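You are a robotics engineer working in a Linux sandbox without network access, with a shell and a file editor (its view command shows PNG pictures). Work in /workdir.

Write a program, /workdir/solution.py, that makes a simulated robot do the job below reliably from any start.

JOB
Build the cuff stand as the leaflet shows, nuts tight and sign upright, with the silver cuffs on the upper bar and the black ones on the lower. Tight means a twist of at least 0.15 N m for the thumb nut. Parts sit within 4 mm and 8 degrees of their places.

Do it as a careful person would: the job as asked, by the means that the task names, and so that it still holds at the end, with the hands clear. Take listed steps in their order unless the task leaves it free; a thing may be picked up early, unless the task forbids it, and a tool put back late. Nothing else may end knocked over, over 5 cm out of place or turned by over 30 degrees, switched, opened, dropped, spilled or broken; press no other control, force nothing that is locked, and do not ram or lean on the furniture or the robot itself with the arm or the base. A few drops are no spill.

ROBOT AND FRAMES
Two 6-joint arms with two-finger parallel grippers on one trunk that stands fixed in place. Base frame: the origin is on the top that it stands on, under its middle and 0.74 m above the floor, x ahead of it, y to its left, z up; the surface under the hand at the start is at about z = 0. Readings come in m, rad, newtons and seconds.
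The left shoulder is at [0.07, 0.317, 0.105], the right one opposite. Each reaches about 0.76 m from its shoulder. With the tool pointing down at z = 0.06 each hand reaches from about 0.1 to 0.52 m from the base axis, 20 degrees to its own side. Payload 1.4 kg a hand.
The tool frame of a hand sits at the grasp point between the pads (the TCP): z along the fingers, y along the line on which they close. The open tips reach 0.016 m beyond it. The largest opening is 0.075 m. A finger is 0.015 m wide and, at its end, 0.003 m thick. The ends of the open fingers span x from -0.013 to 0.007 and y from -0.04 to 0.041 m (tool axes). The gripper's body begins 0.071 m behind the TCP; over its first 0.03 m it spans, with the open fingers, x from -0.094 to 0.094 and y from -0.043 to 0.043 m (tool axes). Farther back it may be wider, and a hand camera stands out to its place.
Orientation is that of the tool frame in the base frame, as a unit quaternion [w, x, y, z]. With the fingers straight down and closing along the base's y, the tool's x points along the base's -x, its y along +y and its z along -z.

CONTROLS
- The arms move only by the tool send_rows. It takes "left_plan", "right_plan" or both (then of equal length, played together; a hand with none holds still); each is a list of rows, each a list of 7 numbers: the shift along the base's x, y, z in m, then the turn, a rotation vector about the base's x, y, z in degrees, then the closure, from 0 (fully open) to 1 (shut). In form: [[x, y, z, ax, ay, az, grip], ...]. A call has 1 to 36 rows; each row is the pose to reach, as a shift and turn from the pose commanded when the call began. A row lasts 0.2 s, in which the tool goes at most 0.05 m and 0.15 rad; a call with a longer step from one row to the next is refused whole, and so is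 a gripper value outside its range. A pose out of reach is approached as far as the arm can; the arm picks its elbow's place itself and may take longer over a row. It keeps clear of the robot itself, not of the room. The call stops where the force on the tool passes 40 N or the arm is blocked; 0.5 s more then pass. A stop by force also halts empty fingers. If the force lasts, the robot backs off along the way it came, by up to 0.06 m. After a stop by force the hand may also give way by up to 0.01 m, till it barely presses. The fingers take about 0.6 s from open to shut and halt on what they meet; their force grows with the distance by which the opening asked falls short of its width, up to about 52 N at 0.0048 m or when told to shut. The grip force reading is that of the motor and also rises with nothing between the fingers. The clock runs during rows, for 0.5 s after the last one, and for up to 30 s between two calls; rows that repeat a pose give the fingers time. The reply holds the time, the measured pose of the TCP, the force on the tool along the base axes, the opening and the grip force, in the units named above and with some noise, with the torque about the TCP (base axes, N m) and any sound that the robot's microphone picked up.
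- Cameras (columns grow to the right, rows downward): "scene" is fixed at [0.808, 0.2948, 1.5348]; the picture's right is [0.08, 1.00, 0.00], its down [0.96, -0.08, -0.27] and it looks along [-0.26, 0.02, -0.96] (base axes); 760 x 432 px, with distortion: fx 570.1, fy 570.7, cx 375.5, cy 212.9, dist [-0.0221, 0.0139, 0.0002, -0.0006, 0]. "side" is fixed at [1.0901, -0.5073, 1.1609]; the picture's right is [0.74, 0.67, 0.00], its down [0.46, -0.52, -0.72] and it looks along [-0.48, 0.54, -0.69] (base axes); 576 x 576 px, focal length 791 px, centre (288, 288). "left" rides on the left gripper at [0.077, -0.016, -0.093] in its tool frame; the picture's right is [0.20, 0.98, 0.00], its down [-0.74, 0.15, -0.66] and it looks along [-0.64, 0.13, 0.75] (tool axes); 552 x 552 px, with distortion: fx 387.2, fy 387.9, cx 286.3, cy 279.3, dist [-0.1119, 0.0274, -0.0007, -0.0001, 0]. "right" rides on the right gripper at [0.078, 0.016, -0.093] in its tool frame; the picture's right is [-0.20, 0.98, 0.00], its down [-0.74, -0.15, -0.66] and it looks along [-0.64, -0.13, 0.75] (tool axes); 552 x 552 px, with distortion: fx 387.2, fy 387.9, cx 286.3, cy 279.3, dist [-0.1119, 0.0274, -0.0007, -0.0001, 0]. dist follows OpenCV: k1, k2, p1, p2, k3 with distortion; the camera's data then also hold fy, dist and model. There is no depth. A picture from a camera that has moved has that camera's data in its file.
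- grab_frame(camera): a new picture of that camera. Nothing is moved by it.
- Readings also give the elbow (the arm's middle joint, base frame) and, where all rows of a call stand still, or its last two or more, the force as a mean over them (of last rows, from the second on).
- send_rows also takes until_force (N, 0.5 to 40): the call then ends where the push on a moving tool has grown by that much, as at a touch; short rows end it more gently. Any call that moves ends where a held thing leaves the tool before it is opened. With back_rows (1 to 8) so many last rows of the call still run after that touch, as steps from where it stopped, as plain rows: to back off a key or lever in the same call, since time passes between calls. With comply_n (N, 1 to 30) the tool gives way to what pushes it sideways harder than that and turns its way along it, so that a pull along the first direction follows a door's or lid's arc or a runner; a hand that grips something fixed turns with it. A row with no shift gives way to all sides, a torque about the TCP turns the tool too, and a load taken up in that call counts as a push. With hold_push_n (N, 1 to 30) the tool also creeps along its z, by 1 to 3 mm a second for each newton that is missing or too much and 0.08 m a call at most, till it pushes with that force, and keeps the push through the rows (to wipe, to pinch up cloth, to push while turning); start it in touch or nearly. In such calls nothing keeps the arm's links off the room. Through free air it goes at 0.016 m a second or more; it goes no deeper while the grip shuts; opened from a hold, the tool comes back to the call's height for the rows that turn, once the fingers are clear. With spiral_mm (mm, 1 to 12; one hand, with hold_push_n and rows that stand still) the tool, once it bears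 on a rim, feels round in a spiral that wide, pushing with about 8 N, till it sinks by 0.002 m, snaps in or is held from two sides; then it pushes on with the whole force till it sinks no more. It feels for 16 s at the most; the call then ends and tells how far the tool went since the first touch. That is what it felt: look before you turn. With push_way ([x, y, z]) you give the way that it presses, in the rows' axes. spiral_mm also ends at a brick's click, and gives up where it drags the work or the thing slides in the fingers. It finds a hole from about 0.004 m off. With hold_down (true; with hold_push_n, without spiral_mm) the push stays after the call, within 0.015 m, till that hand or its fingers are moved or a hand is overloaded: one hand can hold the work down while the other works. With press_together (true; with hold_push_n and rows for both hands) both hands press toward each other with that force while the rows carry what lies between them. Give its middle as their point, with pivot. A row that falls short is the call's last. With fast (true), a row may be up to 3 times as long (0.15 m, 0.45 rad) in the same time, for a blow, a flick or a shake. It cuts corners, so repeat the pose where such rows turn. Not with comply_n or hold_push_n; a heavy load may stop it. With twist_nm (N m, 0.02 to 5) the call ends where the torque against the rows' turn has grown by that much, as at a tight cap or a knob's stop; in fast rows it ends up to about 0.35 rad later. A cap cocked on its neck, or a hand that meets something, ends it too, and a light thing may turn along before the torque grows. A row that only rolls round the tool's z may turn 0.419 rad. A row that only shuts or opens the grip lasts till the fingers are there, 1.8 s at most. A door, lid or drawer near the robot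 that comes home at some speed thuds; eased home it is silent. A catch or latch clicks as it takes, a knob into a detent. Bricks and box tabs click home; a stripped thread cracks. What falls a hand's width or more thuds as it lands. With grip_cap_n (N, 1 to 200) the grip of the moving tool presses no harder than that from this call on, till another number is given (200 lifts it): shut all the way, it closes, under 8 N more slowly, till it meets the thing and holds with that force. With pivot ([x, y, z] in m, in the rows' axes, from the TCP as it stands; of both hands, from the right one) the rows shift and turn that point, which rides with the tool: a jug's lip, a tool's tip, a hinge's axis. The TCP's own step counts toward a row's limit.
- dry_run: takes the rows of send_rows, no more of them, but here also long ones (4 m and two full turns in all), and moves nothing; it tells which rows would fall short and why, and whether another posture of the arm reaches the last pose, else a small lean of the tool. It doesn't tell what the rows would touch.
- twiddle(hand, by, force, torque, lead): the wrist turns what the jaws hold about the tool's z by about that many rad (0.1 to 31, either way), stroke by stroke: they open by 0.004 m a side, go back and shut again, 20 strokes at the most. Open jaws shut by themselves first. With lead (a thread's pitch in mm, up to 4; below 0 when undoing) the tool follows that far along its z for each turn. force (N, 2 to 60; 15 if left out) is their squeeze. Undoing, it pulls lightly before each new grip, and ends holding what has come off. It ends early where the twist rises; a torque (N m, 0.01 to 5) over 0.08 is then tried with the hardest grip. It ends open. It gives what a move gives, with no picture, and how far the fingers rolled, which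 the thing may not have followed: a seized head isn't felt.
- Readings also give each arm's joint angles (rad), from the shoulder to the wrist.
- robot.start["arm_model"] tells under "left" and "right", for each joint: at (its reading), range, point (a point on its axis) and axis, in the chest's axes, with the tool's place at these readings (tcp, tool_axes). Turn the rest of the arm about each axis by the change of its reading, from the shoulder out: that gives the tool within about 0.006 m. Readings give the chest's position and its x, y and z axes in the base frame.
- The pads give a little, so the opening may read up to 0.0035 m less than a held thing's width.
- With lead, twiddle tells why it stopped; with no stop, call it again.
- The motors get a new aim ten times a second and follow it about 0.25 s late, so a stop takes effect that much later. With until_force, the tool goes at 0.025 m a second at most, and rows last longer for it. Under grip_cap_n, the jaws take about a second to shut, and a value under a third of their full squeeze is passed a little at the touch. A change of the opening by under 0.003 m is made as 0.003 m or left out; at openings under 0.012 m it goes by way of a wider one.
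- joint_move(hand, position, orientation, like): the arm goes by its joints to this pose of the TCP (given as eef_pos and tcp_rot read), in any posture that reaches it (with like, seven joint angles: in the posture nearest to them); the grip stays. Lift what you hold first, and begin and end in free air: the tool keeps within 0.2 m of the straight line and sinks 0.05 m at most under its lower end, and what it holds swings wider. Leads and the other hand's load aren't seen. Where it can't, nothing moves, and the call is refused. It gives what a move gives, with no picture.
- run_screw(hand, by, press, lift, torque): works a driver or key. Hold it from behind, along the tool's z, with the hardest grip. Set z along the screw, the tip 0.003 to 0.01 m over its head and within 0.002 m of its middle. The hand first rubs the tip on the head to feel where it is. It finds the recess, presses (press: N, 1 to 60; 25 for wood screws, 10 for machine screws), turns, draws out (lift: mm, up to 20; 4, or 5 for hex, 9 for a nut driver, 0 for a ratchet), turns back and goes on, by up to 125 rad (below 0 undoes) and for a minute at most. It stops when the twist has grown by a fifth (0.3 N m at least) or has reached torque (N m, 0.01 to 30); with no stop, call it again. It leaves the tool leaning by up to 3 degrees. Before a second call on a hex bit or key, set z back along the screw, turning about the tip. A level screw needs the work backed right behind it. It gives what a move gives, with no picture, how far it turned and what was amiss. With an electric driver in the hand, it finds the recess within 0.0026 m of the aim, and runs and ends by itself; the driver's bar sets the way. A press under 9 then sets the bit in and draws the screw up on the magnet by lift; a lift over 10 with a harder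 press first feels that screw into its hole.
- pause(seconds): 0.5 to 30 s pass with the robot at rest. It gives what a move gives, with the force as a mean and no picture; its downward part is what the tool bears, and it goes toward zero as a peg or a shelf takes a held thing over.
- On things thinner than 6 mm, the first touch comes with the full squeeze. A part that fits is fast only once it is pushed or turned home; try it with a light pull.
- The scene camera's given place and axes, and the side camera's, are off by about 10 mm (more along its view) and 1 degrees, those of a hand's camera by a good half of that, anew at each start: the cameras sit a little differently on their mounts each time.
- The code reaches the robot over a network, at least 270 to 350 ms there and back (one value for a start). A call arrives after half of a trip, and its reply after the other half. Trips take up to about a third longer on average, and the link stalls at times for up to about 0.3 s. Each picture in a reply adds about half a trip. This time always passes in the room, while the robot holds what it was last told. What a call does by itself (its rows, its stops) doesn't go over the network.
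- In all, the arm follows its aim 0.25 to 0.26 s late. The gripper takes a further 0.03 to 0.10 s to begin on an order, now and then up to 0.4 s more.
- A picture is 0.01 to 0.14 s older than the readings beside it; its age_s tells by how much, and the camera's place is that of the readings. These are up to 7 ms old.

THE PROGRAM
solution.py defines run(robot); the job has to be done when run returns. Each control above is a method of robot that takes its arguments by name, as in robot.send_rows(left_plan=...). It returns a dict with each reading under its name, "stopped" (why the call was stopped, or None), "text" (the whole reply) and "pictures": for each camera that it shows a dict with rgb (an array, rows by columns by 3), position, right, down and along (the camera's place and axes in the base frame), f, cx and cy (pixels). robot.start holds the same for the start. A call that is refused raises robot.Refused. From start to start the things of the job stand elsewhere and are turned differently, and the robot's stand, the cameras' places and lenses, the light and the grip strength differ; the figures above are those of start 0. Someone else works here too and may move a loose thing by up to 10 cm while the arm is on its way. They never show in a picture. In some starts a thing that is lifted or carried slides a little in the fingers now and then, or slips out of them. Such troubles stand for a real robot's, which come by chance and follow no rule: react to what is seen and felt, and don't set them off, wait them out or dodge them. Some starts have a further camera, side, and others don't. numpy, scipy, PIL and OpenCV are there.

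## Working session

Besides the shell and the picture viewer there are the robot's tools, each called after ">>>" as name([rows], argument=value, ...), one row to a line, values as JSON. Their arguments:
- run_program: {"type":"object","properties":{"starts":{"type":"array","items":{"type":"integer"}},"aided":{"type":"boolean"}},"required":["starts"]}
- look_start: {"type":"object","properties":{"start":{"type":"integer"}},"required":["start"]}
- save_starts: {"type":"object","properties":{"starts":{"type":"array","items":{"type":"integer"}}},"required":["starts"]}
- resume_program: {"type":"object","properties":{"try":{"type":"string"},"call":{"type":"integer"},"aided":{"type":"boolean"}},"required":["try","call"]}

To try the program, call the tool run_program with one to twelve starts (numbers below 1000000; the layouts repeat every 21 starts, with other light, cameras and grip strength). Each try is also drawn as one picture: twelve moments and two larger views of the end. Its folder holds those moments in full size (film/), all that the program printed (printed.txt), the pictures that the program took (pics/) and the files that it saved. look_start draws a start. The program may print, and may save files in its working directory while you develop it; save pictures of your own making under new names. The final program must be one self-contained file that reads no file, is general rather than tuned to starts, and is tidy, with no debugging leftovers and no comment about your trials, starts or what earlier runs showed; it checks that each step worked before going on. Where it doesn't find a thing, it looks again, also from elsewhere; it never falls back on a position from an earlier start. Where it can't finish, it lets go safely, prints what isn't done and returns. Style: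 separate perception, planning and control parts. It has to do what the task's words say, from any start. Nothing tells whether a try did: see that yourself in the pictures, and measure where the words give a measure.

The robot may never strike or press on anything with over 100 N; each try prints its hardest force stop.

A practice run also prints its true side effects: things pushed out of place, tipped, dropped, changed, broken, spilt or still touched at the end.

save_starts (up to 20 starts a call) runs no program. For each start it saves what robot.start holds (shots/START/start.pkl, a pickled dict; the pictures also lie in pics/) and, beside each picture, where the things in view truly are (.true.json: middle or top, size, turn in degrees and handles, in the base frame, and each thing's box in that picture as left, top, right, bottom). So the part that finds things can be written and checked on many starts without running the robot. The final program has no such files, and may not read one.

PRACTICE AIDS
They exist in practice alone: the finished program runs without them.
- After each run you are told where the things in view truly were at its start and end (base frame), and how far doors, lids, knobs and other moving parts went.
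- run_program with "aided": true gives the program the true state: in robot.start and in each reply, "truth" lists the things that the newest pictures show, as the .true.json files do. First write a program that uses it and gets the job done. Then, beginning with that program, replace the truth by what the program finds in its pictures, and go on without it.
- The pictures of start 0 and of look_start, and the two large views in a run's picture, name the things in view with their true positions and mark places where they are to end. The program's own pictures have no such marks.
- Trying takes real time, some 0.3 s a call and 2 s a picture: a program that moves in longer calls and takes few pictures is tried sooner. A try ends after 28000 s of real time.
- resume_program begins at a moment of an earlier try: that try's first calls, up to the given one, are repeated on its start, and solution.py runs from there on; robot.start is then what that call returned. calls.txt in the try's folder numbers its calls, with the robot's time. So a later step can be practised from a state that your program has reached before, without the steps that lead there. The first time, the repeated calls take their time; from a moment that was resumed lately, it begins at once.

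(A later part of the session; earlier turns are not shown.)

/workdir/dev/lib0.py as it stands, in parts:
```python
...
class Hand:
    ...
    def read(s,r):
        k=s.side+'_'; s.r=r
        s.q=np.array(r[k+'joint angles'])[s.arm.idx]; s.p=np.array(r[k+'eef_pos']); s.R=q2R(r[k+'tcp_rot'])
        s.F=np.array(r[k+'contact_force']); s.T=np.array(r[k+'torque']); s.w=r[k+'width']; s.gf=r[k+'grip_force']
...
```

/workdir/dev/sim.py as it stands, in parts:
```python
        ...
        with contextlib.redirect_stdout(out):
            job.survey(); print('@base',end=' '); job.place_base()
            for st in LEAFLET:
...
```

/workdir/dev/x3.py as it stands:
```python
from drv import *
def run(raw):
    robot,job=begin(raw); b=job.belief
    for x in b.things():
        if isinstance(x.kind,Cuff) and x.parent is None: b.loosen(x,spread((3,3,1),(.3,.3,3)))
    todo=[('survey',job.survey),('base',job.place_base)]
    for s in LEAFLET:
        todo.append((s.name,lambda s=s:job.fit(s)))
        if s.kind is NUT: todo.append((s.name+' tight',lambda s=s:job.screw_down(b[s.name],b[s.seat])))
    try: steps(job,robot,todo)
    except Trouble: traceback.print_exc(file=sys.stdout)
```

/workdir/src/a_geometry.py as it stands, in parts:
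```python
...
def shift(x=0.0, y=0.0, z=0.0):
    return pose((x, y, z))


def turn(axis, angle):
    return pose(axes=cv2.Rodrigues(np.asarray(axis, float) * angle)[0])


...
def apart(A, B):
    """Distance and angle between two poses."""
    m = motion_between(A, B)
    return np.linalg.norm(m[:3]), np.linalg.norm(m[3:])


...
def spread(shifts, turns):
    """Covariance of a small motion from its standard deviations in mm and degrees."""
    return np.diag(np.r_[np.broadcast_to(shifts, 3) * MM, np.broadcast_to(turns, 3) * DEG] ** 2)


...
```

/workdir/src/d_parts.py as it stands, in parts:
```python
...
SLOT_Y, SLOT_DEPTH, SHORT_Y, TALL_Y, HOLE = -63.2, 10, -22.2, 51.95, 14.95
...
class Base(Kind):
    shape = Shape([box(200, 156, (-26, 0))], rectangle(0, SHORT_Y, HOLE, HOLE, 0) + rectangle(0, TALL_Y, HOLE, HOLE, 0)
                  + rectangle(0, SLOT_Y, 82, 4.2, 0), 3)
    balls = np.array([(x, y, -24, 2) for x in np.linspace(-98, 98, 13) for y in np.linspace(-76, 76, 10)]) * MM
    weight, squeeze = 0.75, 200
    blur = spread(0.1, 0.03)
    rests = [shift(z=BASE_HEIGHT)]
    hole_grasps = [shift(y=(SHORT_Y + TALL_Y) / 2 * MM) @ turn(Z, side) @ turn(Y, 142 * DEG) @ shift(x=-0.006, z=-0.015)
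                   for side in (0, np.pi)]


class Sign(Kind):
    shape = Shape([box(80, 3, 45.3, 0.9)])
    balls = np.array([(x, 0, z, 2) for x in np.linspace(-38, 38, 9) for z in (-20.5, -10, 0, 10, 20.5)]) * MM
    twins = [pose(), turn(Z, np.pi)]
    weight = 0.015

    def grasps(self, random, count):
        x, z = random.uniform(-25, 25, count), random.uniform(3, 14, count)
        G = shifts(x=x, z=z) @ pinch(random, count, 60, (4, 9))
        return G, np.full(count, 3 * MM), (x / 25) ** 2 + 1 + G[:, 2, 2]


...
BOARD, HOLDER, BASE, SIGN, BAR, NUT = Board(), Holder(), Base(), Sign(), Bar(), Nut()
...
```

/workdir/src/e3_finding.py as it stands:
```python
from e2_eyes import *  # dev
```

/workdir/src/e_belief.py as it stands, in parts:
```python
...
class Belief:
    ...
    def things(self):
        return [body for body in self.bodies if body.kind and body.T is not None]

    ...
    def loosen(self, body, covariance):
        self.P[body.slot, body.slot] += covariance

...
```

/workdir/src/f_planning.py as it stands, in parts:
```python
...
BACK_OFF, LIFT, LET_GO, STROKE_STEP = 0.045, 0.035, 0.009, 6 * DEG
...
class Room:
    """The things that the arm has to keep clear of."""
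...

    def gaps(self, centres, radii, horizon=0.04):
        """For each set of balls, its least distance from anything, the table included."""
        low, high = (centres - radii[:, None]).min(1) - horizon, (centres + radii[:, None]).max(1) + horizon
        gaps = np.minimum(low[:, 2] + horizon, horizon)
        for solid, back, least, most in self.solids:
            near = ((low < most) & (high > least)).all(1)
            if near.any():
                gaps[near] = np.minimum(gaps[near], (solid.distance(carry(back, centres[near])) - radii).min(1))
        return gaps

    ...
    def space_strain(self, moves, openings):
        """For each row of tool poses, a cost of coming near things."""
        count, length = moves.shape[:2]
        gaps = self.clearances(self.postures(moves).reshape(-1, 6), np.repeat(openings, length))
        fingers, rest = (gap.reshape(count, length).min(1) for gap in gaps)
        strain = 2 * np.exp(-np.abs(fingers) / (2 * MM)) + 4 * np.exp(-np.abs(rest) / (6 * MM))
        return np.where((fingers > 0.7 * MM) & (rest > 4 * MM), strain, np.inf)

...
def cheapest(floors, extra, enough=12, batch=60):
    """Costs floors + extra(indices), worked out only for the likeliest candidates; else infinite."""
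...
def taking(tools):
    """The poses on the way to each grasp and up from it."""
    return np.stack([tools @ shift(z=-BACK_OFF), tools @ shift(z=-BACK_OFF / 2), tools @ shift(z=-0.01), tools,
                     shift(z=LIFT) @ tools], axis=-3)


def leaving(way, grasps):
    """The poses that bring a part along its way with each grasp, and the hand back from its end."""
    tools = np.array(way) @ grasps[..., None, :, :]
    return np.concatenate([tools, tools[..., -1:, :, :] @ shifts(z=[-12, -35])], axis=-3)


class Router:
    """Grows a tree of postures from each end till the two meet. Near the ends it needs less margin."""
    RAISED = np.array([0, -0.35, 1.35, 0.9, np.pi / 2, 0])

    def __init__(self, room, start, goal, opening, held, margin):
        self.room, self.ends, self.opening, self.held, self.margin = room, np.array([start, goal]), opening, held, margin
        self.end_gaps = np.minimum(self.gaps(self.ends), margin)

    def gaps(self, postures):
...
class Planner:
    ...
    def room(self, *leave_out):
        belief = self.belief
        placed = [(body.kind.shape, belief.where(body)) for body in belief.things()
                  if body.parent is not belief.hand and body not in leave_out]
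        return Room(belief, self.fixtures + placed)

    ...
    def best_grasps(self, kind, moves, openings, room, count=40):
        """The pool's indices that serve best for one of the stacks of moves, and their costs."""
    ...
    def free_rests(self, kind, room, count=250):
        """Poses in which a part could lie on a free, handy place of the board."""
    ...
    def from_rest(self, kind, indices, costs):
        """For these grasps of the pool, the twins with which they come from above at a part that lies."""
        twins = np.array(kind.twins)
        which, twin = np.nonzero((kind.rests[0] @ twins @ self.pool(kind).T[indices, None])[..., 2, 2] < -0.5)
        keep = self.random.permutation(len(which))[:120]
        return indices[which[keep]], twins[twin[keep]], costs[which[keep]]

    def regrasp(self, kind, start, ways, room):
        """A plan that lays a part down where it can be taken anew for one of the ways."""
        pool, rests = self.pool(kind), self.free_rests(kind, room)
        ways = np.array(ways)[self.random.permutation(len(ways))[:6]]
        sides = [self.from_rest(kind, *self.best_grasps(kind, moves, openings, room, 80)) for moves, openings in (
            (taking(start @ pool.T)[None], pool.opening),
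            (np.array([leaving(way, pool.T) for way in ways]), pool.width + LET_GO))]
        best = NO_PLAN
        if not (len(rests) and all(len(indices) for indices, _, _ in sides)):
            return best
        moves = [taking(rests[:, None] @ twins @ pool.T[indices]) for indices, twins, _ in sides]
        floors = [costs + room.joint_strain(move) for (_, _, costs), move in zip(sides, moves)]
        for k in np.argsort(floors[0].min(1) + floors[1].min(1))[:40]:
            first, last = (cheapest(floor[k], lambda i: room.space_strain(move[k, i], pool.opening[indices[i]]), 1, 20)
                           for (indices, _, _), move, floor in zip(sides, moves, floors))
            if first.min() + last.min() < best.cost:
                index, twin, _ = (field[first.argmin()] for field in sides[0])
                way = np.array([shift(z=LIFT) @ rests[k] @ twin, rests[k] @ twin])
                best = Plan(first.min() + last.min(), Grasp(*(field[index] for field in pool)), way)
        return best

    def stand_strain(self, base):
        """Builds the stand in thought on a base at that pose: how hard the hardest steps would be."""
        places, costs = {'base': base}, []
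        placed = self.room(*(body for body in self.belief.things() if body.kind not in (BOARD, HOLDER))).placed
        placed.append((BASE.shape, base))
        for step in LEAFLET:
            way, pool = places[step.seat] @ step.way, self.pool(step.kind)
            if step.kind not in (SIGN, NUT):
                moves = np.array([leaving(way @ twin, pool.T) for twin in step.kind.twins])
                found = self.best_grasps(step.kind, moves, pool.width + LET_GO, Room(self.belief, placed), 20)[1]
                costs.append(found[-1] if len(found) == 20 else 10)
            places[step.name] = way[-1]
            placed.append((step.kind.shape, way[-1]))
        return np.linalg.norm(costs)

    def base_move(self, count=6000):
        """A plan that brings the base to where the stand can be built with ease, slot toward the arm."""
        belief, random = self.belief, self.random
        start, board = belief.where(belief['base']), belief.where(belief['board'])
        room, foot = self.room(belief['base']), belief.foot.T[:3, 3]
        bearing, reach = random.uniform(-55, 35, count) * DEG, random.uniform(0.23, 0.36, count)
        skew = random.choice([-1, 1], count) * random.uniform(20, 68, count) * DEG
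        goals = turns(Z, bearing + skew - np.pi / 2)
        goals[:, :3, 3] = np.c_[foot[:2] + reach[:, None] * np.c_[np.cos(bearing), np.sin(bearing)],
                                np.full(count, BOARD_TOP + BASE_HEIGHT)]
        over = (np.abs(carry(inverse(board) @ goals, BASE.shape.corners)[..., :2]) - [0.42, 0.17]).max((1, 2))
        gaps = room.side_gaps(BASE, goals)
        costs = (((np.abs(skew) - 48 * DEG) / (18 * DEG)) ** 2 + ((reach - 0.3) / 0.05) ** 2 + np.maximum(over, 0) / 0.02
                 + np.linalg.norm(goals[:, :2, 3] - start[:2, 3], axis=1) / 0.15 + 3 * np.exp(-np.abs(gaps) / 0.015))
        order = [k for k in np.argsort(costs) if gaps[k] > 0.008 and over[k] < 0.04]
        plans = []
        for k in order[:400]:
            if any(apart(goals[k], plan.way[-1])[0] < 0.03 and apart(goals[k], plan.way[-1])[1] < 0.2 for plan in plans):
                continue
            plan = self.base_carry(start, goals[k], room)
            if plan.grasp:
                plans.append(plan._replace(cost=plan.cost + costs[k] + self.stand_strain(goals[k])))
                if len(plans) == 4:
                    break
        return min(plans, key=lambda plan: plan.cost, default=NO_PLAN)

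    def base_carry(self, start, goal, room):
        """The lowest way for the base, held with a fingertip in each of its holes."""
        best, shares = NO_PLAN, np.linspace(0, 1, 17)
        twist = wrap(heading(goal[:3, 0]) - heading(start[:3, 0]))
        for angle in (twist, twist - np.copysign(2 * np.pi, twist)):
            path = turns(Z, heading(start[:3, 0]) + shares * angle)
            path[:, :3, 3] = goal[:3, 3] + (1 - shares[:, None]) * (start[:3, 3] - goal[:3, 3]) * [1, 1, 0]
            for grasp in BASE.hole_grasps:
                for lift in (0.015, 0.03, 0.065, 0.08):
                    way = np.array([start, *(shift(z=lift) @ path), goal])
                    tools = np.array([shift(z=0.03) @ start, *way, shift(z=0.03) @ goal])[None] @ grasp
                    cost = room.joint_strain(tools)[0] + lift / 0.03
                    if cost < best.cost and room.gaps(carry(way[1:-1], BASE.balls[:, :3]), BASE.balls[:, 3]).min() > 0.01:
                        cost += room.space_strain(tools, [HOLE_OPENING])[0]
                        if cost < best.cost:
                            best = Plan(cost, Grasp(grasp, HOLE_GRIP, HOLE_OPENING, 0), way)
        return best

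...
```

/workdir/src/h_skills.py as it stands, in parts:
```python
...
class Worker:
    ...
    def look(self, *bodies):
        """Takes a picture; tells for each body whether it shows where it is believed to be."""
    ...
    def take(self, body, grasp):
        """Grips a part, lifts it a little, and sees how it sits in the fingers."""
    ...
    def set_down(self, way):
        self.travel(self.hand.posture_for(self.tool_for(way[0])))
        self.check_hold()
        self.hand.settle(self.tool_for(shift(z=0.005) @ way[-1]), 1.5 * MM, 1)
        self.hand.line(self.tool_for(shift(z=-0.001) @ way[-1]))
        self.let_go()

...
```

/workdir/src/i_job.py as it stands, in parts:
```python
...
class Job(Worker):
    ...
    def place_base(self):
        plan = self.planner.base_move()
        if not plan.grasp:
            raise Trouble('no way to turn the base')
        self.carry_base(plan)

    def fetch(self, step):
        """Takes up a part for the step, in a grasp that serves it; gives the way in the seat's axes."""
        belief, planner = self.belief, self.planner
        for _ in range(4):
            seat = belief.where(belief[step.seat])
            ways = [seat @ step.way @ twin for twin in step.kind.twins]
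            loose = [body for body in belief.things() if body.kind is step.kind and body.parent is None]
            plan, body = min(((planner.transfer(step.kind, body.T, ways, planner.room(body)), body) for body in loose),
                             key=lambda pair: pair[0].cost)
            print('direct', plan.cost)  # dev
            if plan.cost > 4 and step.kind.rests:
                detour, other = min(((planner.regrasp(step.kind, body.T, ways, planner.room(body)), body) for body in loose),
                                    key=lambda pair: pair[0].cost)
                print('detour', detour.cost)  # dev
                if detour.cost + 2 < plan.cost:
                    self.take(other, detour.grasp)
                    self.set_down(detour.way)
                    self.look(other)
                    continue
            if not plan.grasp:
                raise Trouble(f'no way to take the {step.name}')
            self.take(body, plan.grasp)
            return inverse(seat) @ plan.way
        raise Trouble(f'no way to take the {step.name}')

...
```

```bash
cd /workdir; python3 - <<'E'
s=open('src/d_parts.py').read()
i=s.index("    hole_grasps = "); j=s.index("class Sign")
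s=s[:i]+'''    hole_grasps = [(shift(y=(SHORT_Y + TALL_Y) / 2 * MM) @ turn(Z, side) @ shift(x=-offset * MM)
                    @ turn(Y, (180 - tilt) * DEG) @ shift(x=-0.007, z=-0.0155), cost)
                   for tilt, offset, cost in ((38, 1, 0), (28, 3, 1), (18, 4.5, 2.5)) for side in (0, np.pi)]


'''+s[j:]
open('src/d_parts.py','w').write(s)
s=open('src/f_planning.py').read()
s=s.replace("for grasp in BASE.hole_grasps:","for grasp, shallow in BASE.hole_grasps:").replace("[0] + lift / 0.03","[0] + lift / 0.03 + shallow")
open('src/f_planning.py','w').write(s)
E
cat > dev/simall.sh <<'E'
#!/bin/bash
cd /workdir; printf '%s\n' "$@" | xargs -P2 -n3 python3 dev/sim.py 2>&1 | sort -n | sed -e 's/sunk 0.0 //; s/@first_/@1/g; s/@second_/@2/g; s/_cuff//g; s/_post//g; s/lower_/l/g; s/upper_/u/g; s/inf \//\//g'
E
chmod +x dev/simall.sh; dev/simall.sh $(seq 0 20)
```

```text
0 OK | r 0.28 brg 3 rel 44 sim 842s pics 106 cpu 23s | @base @sign 0.3 @short /1.7 1.3 @tall /1.8 1.2 @lbar 0.3 @ubar 3.7 @lnut 1.1 @unut /4.8 1.6 @1silver 2.0 @2silver 1.3 @1black 0.6 @2black /1.6 0.9
1 FAIL no way to take the upper nut | r 0.31 brg 15 rel 49 sim 454s pics 57 cpu 15s | @base @sign 0.4 @short /2.2 1.4 @tall /3.3 2.0 @lbar 0.3 @ubar 2.8 @lnut 1.0 @unut /inf
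2 OK | r 0.29 brg -11 rel 51 sim 839s pics 107 cpu 22s | @base @sign 0.2 @short /1.9 1.3 @tall /1.9 1.3 @lbar 0.3 @ubar /2.6 1.9 @lnut 1.0 @unut 1.7 @1silver 1.5 @2silver 0.9 @1black 2.5 @2black /1.5 0.9
3 FAIL no way to take the upper nut | r 0.26 brg 13 rel 37 sim 452s pics 56 cpu 17s | @base @sign 0.2 @short /2.0 1.4 @tall /2.2 1.1 @lbar 0.5 @ubar 2.7 @lnut 0.8 @unut /inf
4 OK | r 0.27 brg 33 rel 39 sim 829s pics 102 cpu 17s | @base @sign 0.2 @short /1.8 1.4 @tall /1.7 1.3 @lbar 0.7 @ubar 2.3 @lnut 1.1 @unut /3.4 2.4 @1silver 0.6 @2silver 2.6 @1black 0.6 @2black 0.8
5 OK | r 0.28 brg -3 rel -45 sim 830s pics 106 cpu 26s | @base @sign 0.2 @short /2.3 1.5 @tall /2.9 2.0 @lbar 0.3 @ubar 4.4 /2.6 @lnut 0.9 @unut 1.8 @1silver 0.9 @2silver /1.7 0.6 @1black 1.2 @2black /1.8 0.6
6 OK | r 0.29 brg -14 rel -47 sim 803s pics 99 cpu 20s | @base @sign 0.3 @short 5.9 /1.9 1.4 @tall /1.9 1.3 @lbar 0.3 @ubar 3.1 @lnut 1.0 @unut 1.3 @1silver 0.6 @2silver 2.8 @1black 1.3 @2black 2.3
7 FAIL no way to take the upper nut | r 0.25 brg 31 rel -38 sim 448s pics 57 cpu 13s | @base @sign 0.2 @short /1.5 1.1 @tall /1.8 1.1 @lbar 0.5 @ubar 2.7 @lnut 1.0 @unut /inf
8 OK | r 0.25 brg 17 rel -38 sim 797s pics 98 cpu 21s | @base @sign 0.2 @short /2.1 1.2 @tall /2.3 1.3 @lbar 0.5 @ubar 2.9 @lnut 1.2 @unut 1.3 @1silver 1.3 @2silver 1.5 @1black 1.3 @2black 1.0
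9 FAIL no way to take the lower nut | r 0.27 brg 10 rel 44 sim 222s pics 43 cpu 16s | @base @sign 0.2 @short /2.0 1.2 @tall /2.2 1.2 @lbar 0.4 @ubar 2.8 @lnut /inf
10 OK | r 0.28 brg -1 rel 56 sim 774s pics 95 cpu 18s | @base @sign 0.2 @short /1.9 1.6 @tall 2.9 @lbar 0.3 @ubar 1.5 @lnut 1.0 @unut 1.3 @1silver 1.2 @2silver 0.7 @1black 0.7 @2black 0.8
11 OK | r 0.29 brg 33 rel 57 sim 831s pics 107 cpu 31s | @base @sign 0.2 @short /2.6 2.0 @tall /5.9 4.6 /5.5 @lbar 0.3 @ubar 2.3 @lnut 0.9 @unut 1.2 @1silver 1.9 @2silver /3.0 1.7 @1black 0.6 @2black /1.4 0.8
12 OK | r 0.26 brg 6 rel 42 sim 847s pics 102 cpu 30s | @base @sign 0.2 @short /2.7 1.8 @tall /2.0 1.1 @lbar 0.4 @ubar 2.2 @lnut 0.8 @unut 2.3 @1silver 1.0 @2silver 1.0 @1black 1.3 @2black /2.1 1.0
13 OK | r 0.32 brg 18 rel 40 sim 853s pics 106 cpu 29s | @base @sign 0.4 @short /2.8 1.6 @tall /2.4 1.4 @lbar 0.6 @ubar 2.4 @lnut 1.3 @unut /4.3 1.7 @1silver 0.8 @2silver /4.8 0.6 @1black 0.6 @2black 1.2
14 OK | r 0.31 brg 15 rel 49 sim 870s pics 111 cpu 36s | @base @sign 0.5 @short /2.3 1.1 @tall /3.2 1.6 @lbar 0.3 @ubar 2.4 @lnut 1.0 @unut 1.2 @1silver /1.7 0.7 @2silver /2.6 0.9 @1black 0.6 @2black /4.7 1.4
15 OK | r 0.28 brg 18 rel 41 sim 841s pics 102 cpu 29s | @base @sign 0.2 @short /1.8 1.1 @tall /2.3 1.1 @lbar 0.4 @ubar 2.5 @lnut 1.6 @unut 2.0 @1silver 0.8 @2silver 3.2 @1black 0.7 @2black /1.6 1.2
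16 OK | r 0.28 brg 6 rel 54 sim 787s pics 99 cpu 23s | @base @sign 0.3 @short /2.8 1.7 @tall /2.7 1.2 @lbar 0.3 @ubar 2.3 @lnut 0.9 @unut 2.9 @1silver 0.6 @2silver 2.9 @1black 1.4 @2black 1.1
17 FAIL no free way for the arm | r 0.26 brg 6 rel 42 sim 727s pics 77 cpu 24s | @base @sign 0.3 @short /3.6 1.3 @tall /3.2 1.7 @lbar 0.4 @ubar 2.7 @lnut 1.1 @unut 2.1 @1silver 0.8 @2silver 1.5
18 OK | r 0.29 brg 5 rel 49 sim 843s pics 107 cpu 34s | @base @sign 0.2 @short /2.1 1.3 @tall /2.6 1.4 @lbar 0.3 @ubar 2.3 @lnut 1.1 @unut /3.4 2.2 @1silver 1.6 @2silver 1.3 @1black 0.6 @2black /1.5 0.8
19 OK | r 0.31 brg 0 rel 56 sim 786s pics 99 cpu 18s | @base @sign 0.2 @short /2.3 1.9 @tall /1.8 1.1 @lbar 0.4 @ubar 1.9 @lnut 1.1 @unut 2.2 @1silver 0.8 @2silver 0.6 @1black 0.9 @2black 1.9
20 OK | r 0.27 brg 25 rel -45 sim 821s pics 103 cpu 27s | @base @sign 0.2 @short /2.3 1.4 @tall /2.3 1.6 @lbar 0.3 @ubar 2.0 @lnut 0.9 @unut 1.3 @1silver 1.1 @2silver /1.6 0.7 @1black 0.8 @2black 1.5
```

```bash
cd /workdir; python3 - <<'E'
s=open('src/f_planning.py').read()
s=s.replace('''    def regrasp(self, kind, start, ways, room):
        """A plan that lays a part down where it can be taken anew for one of the ways."""
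        pool, rests = self.pool(kind), self.free_rests(kind, room)
        ways = np.array(ways)[self.random.permutation(len(ways))[:6]]
        sides = [self.from_rest(kind, *self.best_grasps(kind, moves, openings, room, 80)) for moves, openings in (
            (taking(start @ pool.T)[None], pool.opening),
            (np.array([leaving(way, pool.T) for way in ways]), pool.width + LET_GO))]
''','''    def regrasp(self, kind, start, ways, room, later):
        """A plan that lays a part down where, in the later room, it can be taken anew for one of the ways."""
        pool, rests = self.pool(kind), self.free_rests(kind, later)
        ways = np.array(ways)[self.random.permutation(len(ways))[:6]]
        sides = [self.from_rest(kind, *self.best_grasps(kind, moves, openings, around, 80)) for moves, openings, around in (
            (taking(start @ pool.T)[None], pool.opening, room),
            (np.array([leaving(way, pool.T) for way in ways]), pool.width + LET_GO, later))]
''')
s=s.replace('''            first, last = (cheapest(floor[k], lambda i: room.space_strain(move[k, i], pool.opening[indices[i]]), 1, 20)
                           for (indices, _, _), move, floor in zip(sides, moves, floors))
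''','''            first, last = (cheapest(floor[k], lambda i: around.space_strain(move[k, i], pool.opening[indices[i]]), 1, 20)
                           for (indices, _, _), move, floor, around in zip(sides, moves, floors, (room, later)))
''')
i=s.index("    def stand_strain"); j=s.index("    def base_move")
s=s[:i]+'''    def take_strain(self, body, room):
        """How hard it is to pick up a part, going by its tenth best grasp."""
        pool = self.pool(body.kind)
        costs = self.best_grasps(body.kind, taking(body.T @ pool.T)[None], pool.opening, room, 10)[1]
        return costs[-1] if len(costs) == 10 else np.inf

    def stand_strain(self, base):
        """Builds the stand in thought on a base at that pose: how hard the hardest steps would be."""
        bare = self.room(*(body for body in self.belief.things() if body.kind not in (BOARD, HOLDER)))
        costs = []
        for step, ways, built in imagined(base):
            if step.kind not in (SIGN, NUT):
                pool = self.pool(step.kind)
                moves = np.array([leaving(way, pool.T) for way in ways])
                found = self.best_grasps(step.kind, moves, pool.width + LET_GO, bare.plus(built), 20)[1]
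                costs.append(found[-1] if len(found) == 20 else 10)
        return np.linalg.norm(costs)

'''+s[j:]
s=s.replace('''    def gaps(self, centres''','''    def plus(self, placed):
        return Room(self.belief, self.placed + placed)

    def gaps(self, centres''')
s=s.replace('''class Router:''','''def imagined(base):
    """For each step on a base at that pose: its ways, and the shapes that stand by then."""
    places, built = {'base': base}, [(BASE.shape, base)]
    for step in LEAFLET:
        way = places[step.seat] @ step.way
        yield step, [way @ twin for twin in step.kind.twins], built
        places[step.name], built = way[-1], built + [(step.kind.shape, way[-1])]


class Router:''')
open('src/f_planning.py','w').write(s)
s=open('src/i_job.py').read()
s=s.replace("planner.regrasp(step.kind, body.T, ways, planner.room(body))","planner.regrasp(step.kind, body.T, ways, *[planner.room(body)] * 2)")
s=s.replace('''    def fetch(''','''    def loose(self, kind):
        return [body for body in self.belief.things() if body.kind is kind and body.parent is None]

    def make_room(self):
        """Lays aside the parts that the growing stand would hem in."""
        base, planner = self.belief['base'], self.planner
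        last_steps = {step.kind: (ways, built) for step, ways, built in imagined(base.T) if step.kind.rests}
        for kind, (ways, built) in last_steps.items():
            for body in self.loose(kind):
                later = planner.room(body).plus(built)
                if apart(body.T, base.T)[0] < 0.25 and planner.take_strain(body, later) > 4:
                    plan = planner.regrasp(kind, body.T, ways, planner.room(body), later)
                    print('aside', body.name, planner.take_strain(body, later), plan.cost)  # dev
                    if plan.grasp:
                        self.take(body, plan.grasp)
                        self.set_down(plan.way)
                        self.look(body)

    def fetch(''')
open('src/i_job.py','w').write(s)
s=open('dev/sim.py').read()
s=s.replace("job.place_base()","job.place_base(); job.make_room()")
open('dev/sim.py','w').write(s)
s=open('dev/x3.py').read()
s=s.replace("('base',job.place_base)]","('base',job.place_base),('room',job.make_room)]")
s=s.replace("    for x in b.things():\n        if isinstance(x.kind,Cuff) and x.parent is None: b.loosen(x,spread((3,3,1),(.3,.3,3)))\n","")
open('dev/x3.py','w').write(s)
E
dev/simall.sh $(seq 0 20)
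```

```text
0 OK | r 0.28 brg 3 rel 44 sim 840s pics 106 cpu 43s | @base @sign 0.3 @short /1.8 1.2 @tall /2.5 1.2 @lbar 0.3 @ubar 4.2 /3.9 @lnut 0.9 @unut /3.8 1.8 @1silver 2.0 @2silver 0.8 @1black 0.7 @2black /1.5 0.7
1 FAIL no way to take the second silver cuff | r 0.31 brg 15 rel 49 sim 767s pics 86 cpu 34s | @base aside nut inf 2.2 @sign 0.4 @short /2.4 1.3 @tall /3.3 1.9 @lbar 0.3 @ubar 2.1 @lnut 0.9 @unut 1.7 @1silver /4.1 0.9 @2silver /inf
2 OK | r 0.29 brg -5 rel 46 sim 865s pics 111 cpu 39s | @base @sign 0.2 @short /2.1 1.2 @tall /2.2 1.1 @lbar 0.3 @ubar 4.6 /2.0 2.4 @lnut 0.7 @unut 1.2 @1silver 1.9 @2silver 0.9 @1black /1.3 0.8 @2black /1.5 0.8
3 OK | r 0.25 brg 7 rel -51 sim 861s pics 111 cpu 55s | @base @sign 0.2 @short /2.5 1.7 @tall /2.3 1.4 @lbar 0.3 @ubar /2.3 3.2 @lnut 1.0 @unut /2.9 2.0 @1silver 0.9 @2silver 1.0 @1black 0.9 @2black /1.6 0.6
4 OK | r 0.27 brg 33 rel 39 sim 825s pics 102 cpu 36s | @base @sign 0.2 @short /1.8 1.2 @tall /2.2 1.2 @lbar 0.7 @ubar 3.1 @lnut 1.1 @unut /3.0 1.5 @1silver 0.6 @2silver 3.1 @1black 0.7 @2black 0.8
5 OK | r 0.28 brg -3 rel -45 sim 824s pics 106 cpu 37s | @base @sign 0.2 @short /2.2 1.5 @tall /4.0 2.5 @lbar 0.3 @ubar 2.0 @lnut 0.9 @unut 1.2 @1silver 0.9 @2silver /2.0 0.6 @1black 1.1 @2black /1.8 0.6
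6 OK | r 0.29 brg -14 rel -47 sim 823s pics 103 cpu 29s | @base @sign 0.3 @short /2.1 1.1 @tall /2.1 1.1 @lbar 0.3 @ubar /2.2 3.1 @lnut 0.9 @unut 1.5 @1silver 0.7 @2silver 2.1 @1black 0.8 @2black 2.4
7 OK | r 0.25 brg 31 rel -38 sim 832s pics 103 cpu 31s | @base aside nut inf 2.5 @sign 0.2 @short /1.7 1.2 @tall /2.0 1.2 @lbar 0.5 @ubar 2.7 @lnut 0.8 @unut 1.7 @1silver 1.1 @2silver 0.9 @1black 1.0 @2black 0.6
8 OK | r 0.25 brg 17 rel -38 sim 791s pics 98 cpu 30s | @base @sign 0.2 @short /2.0 1.1 @tall /2.8 1.4 @lbar 0.5 @ubar 3.0 @lnut 0.8 @unut 1.4 @1silver 1.2 @2silver 1.2 @1black 1.3 @2black 1.5
9 FAIL no way to take the upper nut | r 0.27 brg 10 rel 44 sim 475s pics 60 cpu 23s | @base aside nut inf 2.4 @sign 0.2 @short /1.9 1.1 @tall /2.3 1.3 @lbar 0.3 @ubar 2.7 @lnut 1.1 @unut /inf
10 OK | r 0.28 brg -1 rel 56 sim 772s pics 95 cpu 23s | @base @sign 0.2 @short /2.1 1.5 @tall 3.3 @lbar 0.3 @ubar 1.6 @lnut 0.9 @unut 1.2 @1silver 1.1 @2silver 0.7 @1black 0.7 @2black 1.9
11 OK | r 0.29 brg 33 rel 57 sim 828s pics 107 cpu 35s | @base @sign 0.2 @short /2.5 1.9 @tall /7.2 5.4 /6.0 @lbar 0.3 @ubar 2.4 @lnut 0.7 @unut 1.0 @1silver 2.1 @2silver /2.5 1.7 @1black 0.7 @2black /1.5 0.6
12 OK | r 0.26 brg 6 rel 42 sim 849s pics 102 cpu 36s | @base @sign 0.2 @short /2.4 1.9 @tall /2.6 1.7 @lbar 0.4 @ubar 3.0 @lnut 0.8 @unut 3.0 @1silver 0.8 @2silver 0.9 @1black 1.0 @2black /2.0 1.4
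13 OK | r 0.31 brg 22 rel 59 sim 825s pics 103 cpu 24s | @base @sign 0.4 @short /2.7 1.4 @tall /6.2 4.4 /5.2 @lbar 0.5 @ubar 1.1 @lnut 0.8 @unut 1.3 @1silver 0.8 @2silver /6.4 1.8 @1black 0.8 @2black 1.4
14 OK | r 0.31 brg 15 rel 49 sim 872s pics 111 cpu 42s | @base @sign 0.5 @short /2.4 1.1 @tall /3.2 1.5 @lbar 0.3 @ubar 2.4 @lnut 0.8 @unut 1.8 @1silver /1.4 0.9 @2silver /2.5 1.0 @1black 0.7 @2black /4.4 1.4
15 FAIL no free way for the arm | r 0.29 brg 30 rel 53 sim 837s pics 102 cpu 46s | @base aside nut inf 4.0 @sign 0.2 @short /1.9 1.1 @tall /4.7 3.4 @lbar 0.3 @ubar 2.6 @lnut 0.7 @unut 1.5 @1silver 0.8 @2silver 2.5 @1black 0.7 @2black /1.4 1.2
16 OK | r 0.32 brg 1 rel 60 sim 801s pics 103 cpu 30s | @base aside nut inf 2.8 @sign 0.3 @short /2.6 1.5 @tall /2.5 1.6 @lbar 0.2 @ubar 2.1 @lnut 0.9 @unut 1.5 @1silver 0.7 @2silver 0.8 @1black 1.0 @2black 1.3
17 OK | r 0.26 brg 6 rel 42 sim 805s pics 98 cpu 25s | @base @sign 0.3 @short /2.5 1.1 @tall /2.1 1.1 @lbar 0.4 @ubar 2.3 @lnut 0.8 @unut 2.5 @1silver 0.8 @2silver 1.5 @1black 0.8 @2black 2.5
18 OK | r 0.29 brg 5 rel 49 sim 856s pics 107 cpu 47s | @base @sign 0.2 @short /2.4 1.2 @tall /2.7 1.4 @lbar 0.3 @ubar 2.7 @lnut 0.9 @unut /3.2 1.5 @1silver 1.4 @2silver 1.1 @1black 0.6 @2black /1.7 0.9
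19 OK | r 0.31 brg 0 rel 56 sim 782s pics 99 cpu 26s | @base @sign 0.2 @short /2.4 1.7 @tall /2.6 1.1 @lbar 0.4 @ubar 1.9 @lnut 1.0 @unut 2.1 @1silver 1.0 @2silver 0.5 @1black 1.4 @2black 2.4
20 OK | r 0.27 brg 25 rel -45 sim 817s pics 103 cpu 38s | @base @sign 0.2 @short /2.1 1.3 @tall /2.5 1.7 @lbar 0.3 @ubar 2.7 @lnut 0.7 @unut 1.4 @1silver 1.2 @2silver /1.3 0.6 @1black 1.0 @2black 2.2
```

```bash
cd /workdir && wc -l src/*.py dev/*.py
```

```text
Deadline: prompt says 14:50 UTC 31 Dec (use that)
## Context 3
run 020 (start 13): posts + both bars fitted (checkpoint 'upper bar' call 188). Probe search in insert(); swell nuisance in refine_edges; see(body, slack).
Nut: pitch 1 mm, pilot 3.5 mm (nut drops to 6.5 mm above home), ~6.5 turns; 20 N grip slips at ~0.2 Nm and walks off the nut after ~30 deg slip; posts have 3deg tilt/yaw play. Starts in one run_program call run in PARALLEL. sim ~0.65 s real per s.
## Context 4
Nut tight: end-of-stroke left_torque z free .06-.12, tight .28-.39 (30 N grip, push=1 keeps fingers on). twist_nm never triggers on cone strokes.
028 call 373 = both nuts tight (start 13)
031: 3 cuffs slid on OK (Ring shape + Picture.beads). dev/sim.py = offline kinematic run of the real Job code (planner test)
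   233 src/a_geometry.py
   155 src/b_arm.py
   238 src/c_vision.py
   191 src/d_parts.py
    77 src/e2_eyes.py
     1 src/e3_finding.py
   150 src/e_belief.py
   399 src/f_planning.py
   112 src/g_control.py
   233 src/h_skills.py
    84 src/i_job.py
    31 dev/aid.py
    16 dev/cam.py
    41 dev/dims.py
    56 dev/drv.py
    20 dev/feas.py
    42 dev/fit.py
    26 dev/gen_cal.py
    28 dev/kin.py
    79 dev/lib0.py
    16 dev/mont.py
    19 dev/ov.py
    33 dev/p1.py
    21 dev/p2.py
    65 dev/sim.py
    72 dev/study.py
    28 dev/t1.py
    10 dev/t10.py
    13 dev/t11.py
    11 dev/t2.py
    37 dev/t3.py
    46 dev/t4.py
    18 dev/t5.py
    61 dev/t6.py
    25 dev/t7.py
    13 dev/t8.py
    22 dev/t9.py
    15 dev/truth.py
    21 dev/views.py
    19 dev/ws.py
    42 dev/x1.py
    45 dev/x2.py
     9 dev/x3.py
    15 dev/x4.py
  2888 total
```

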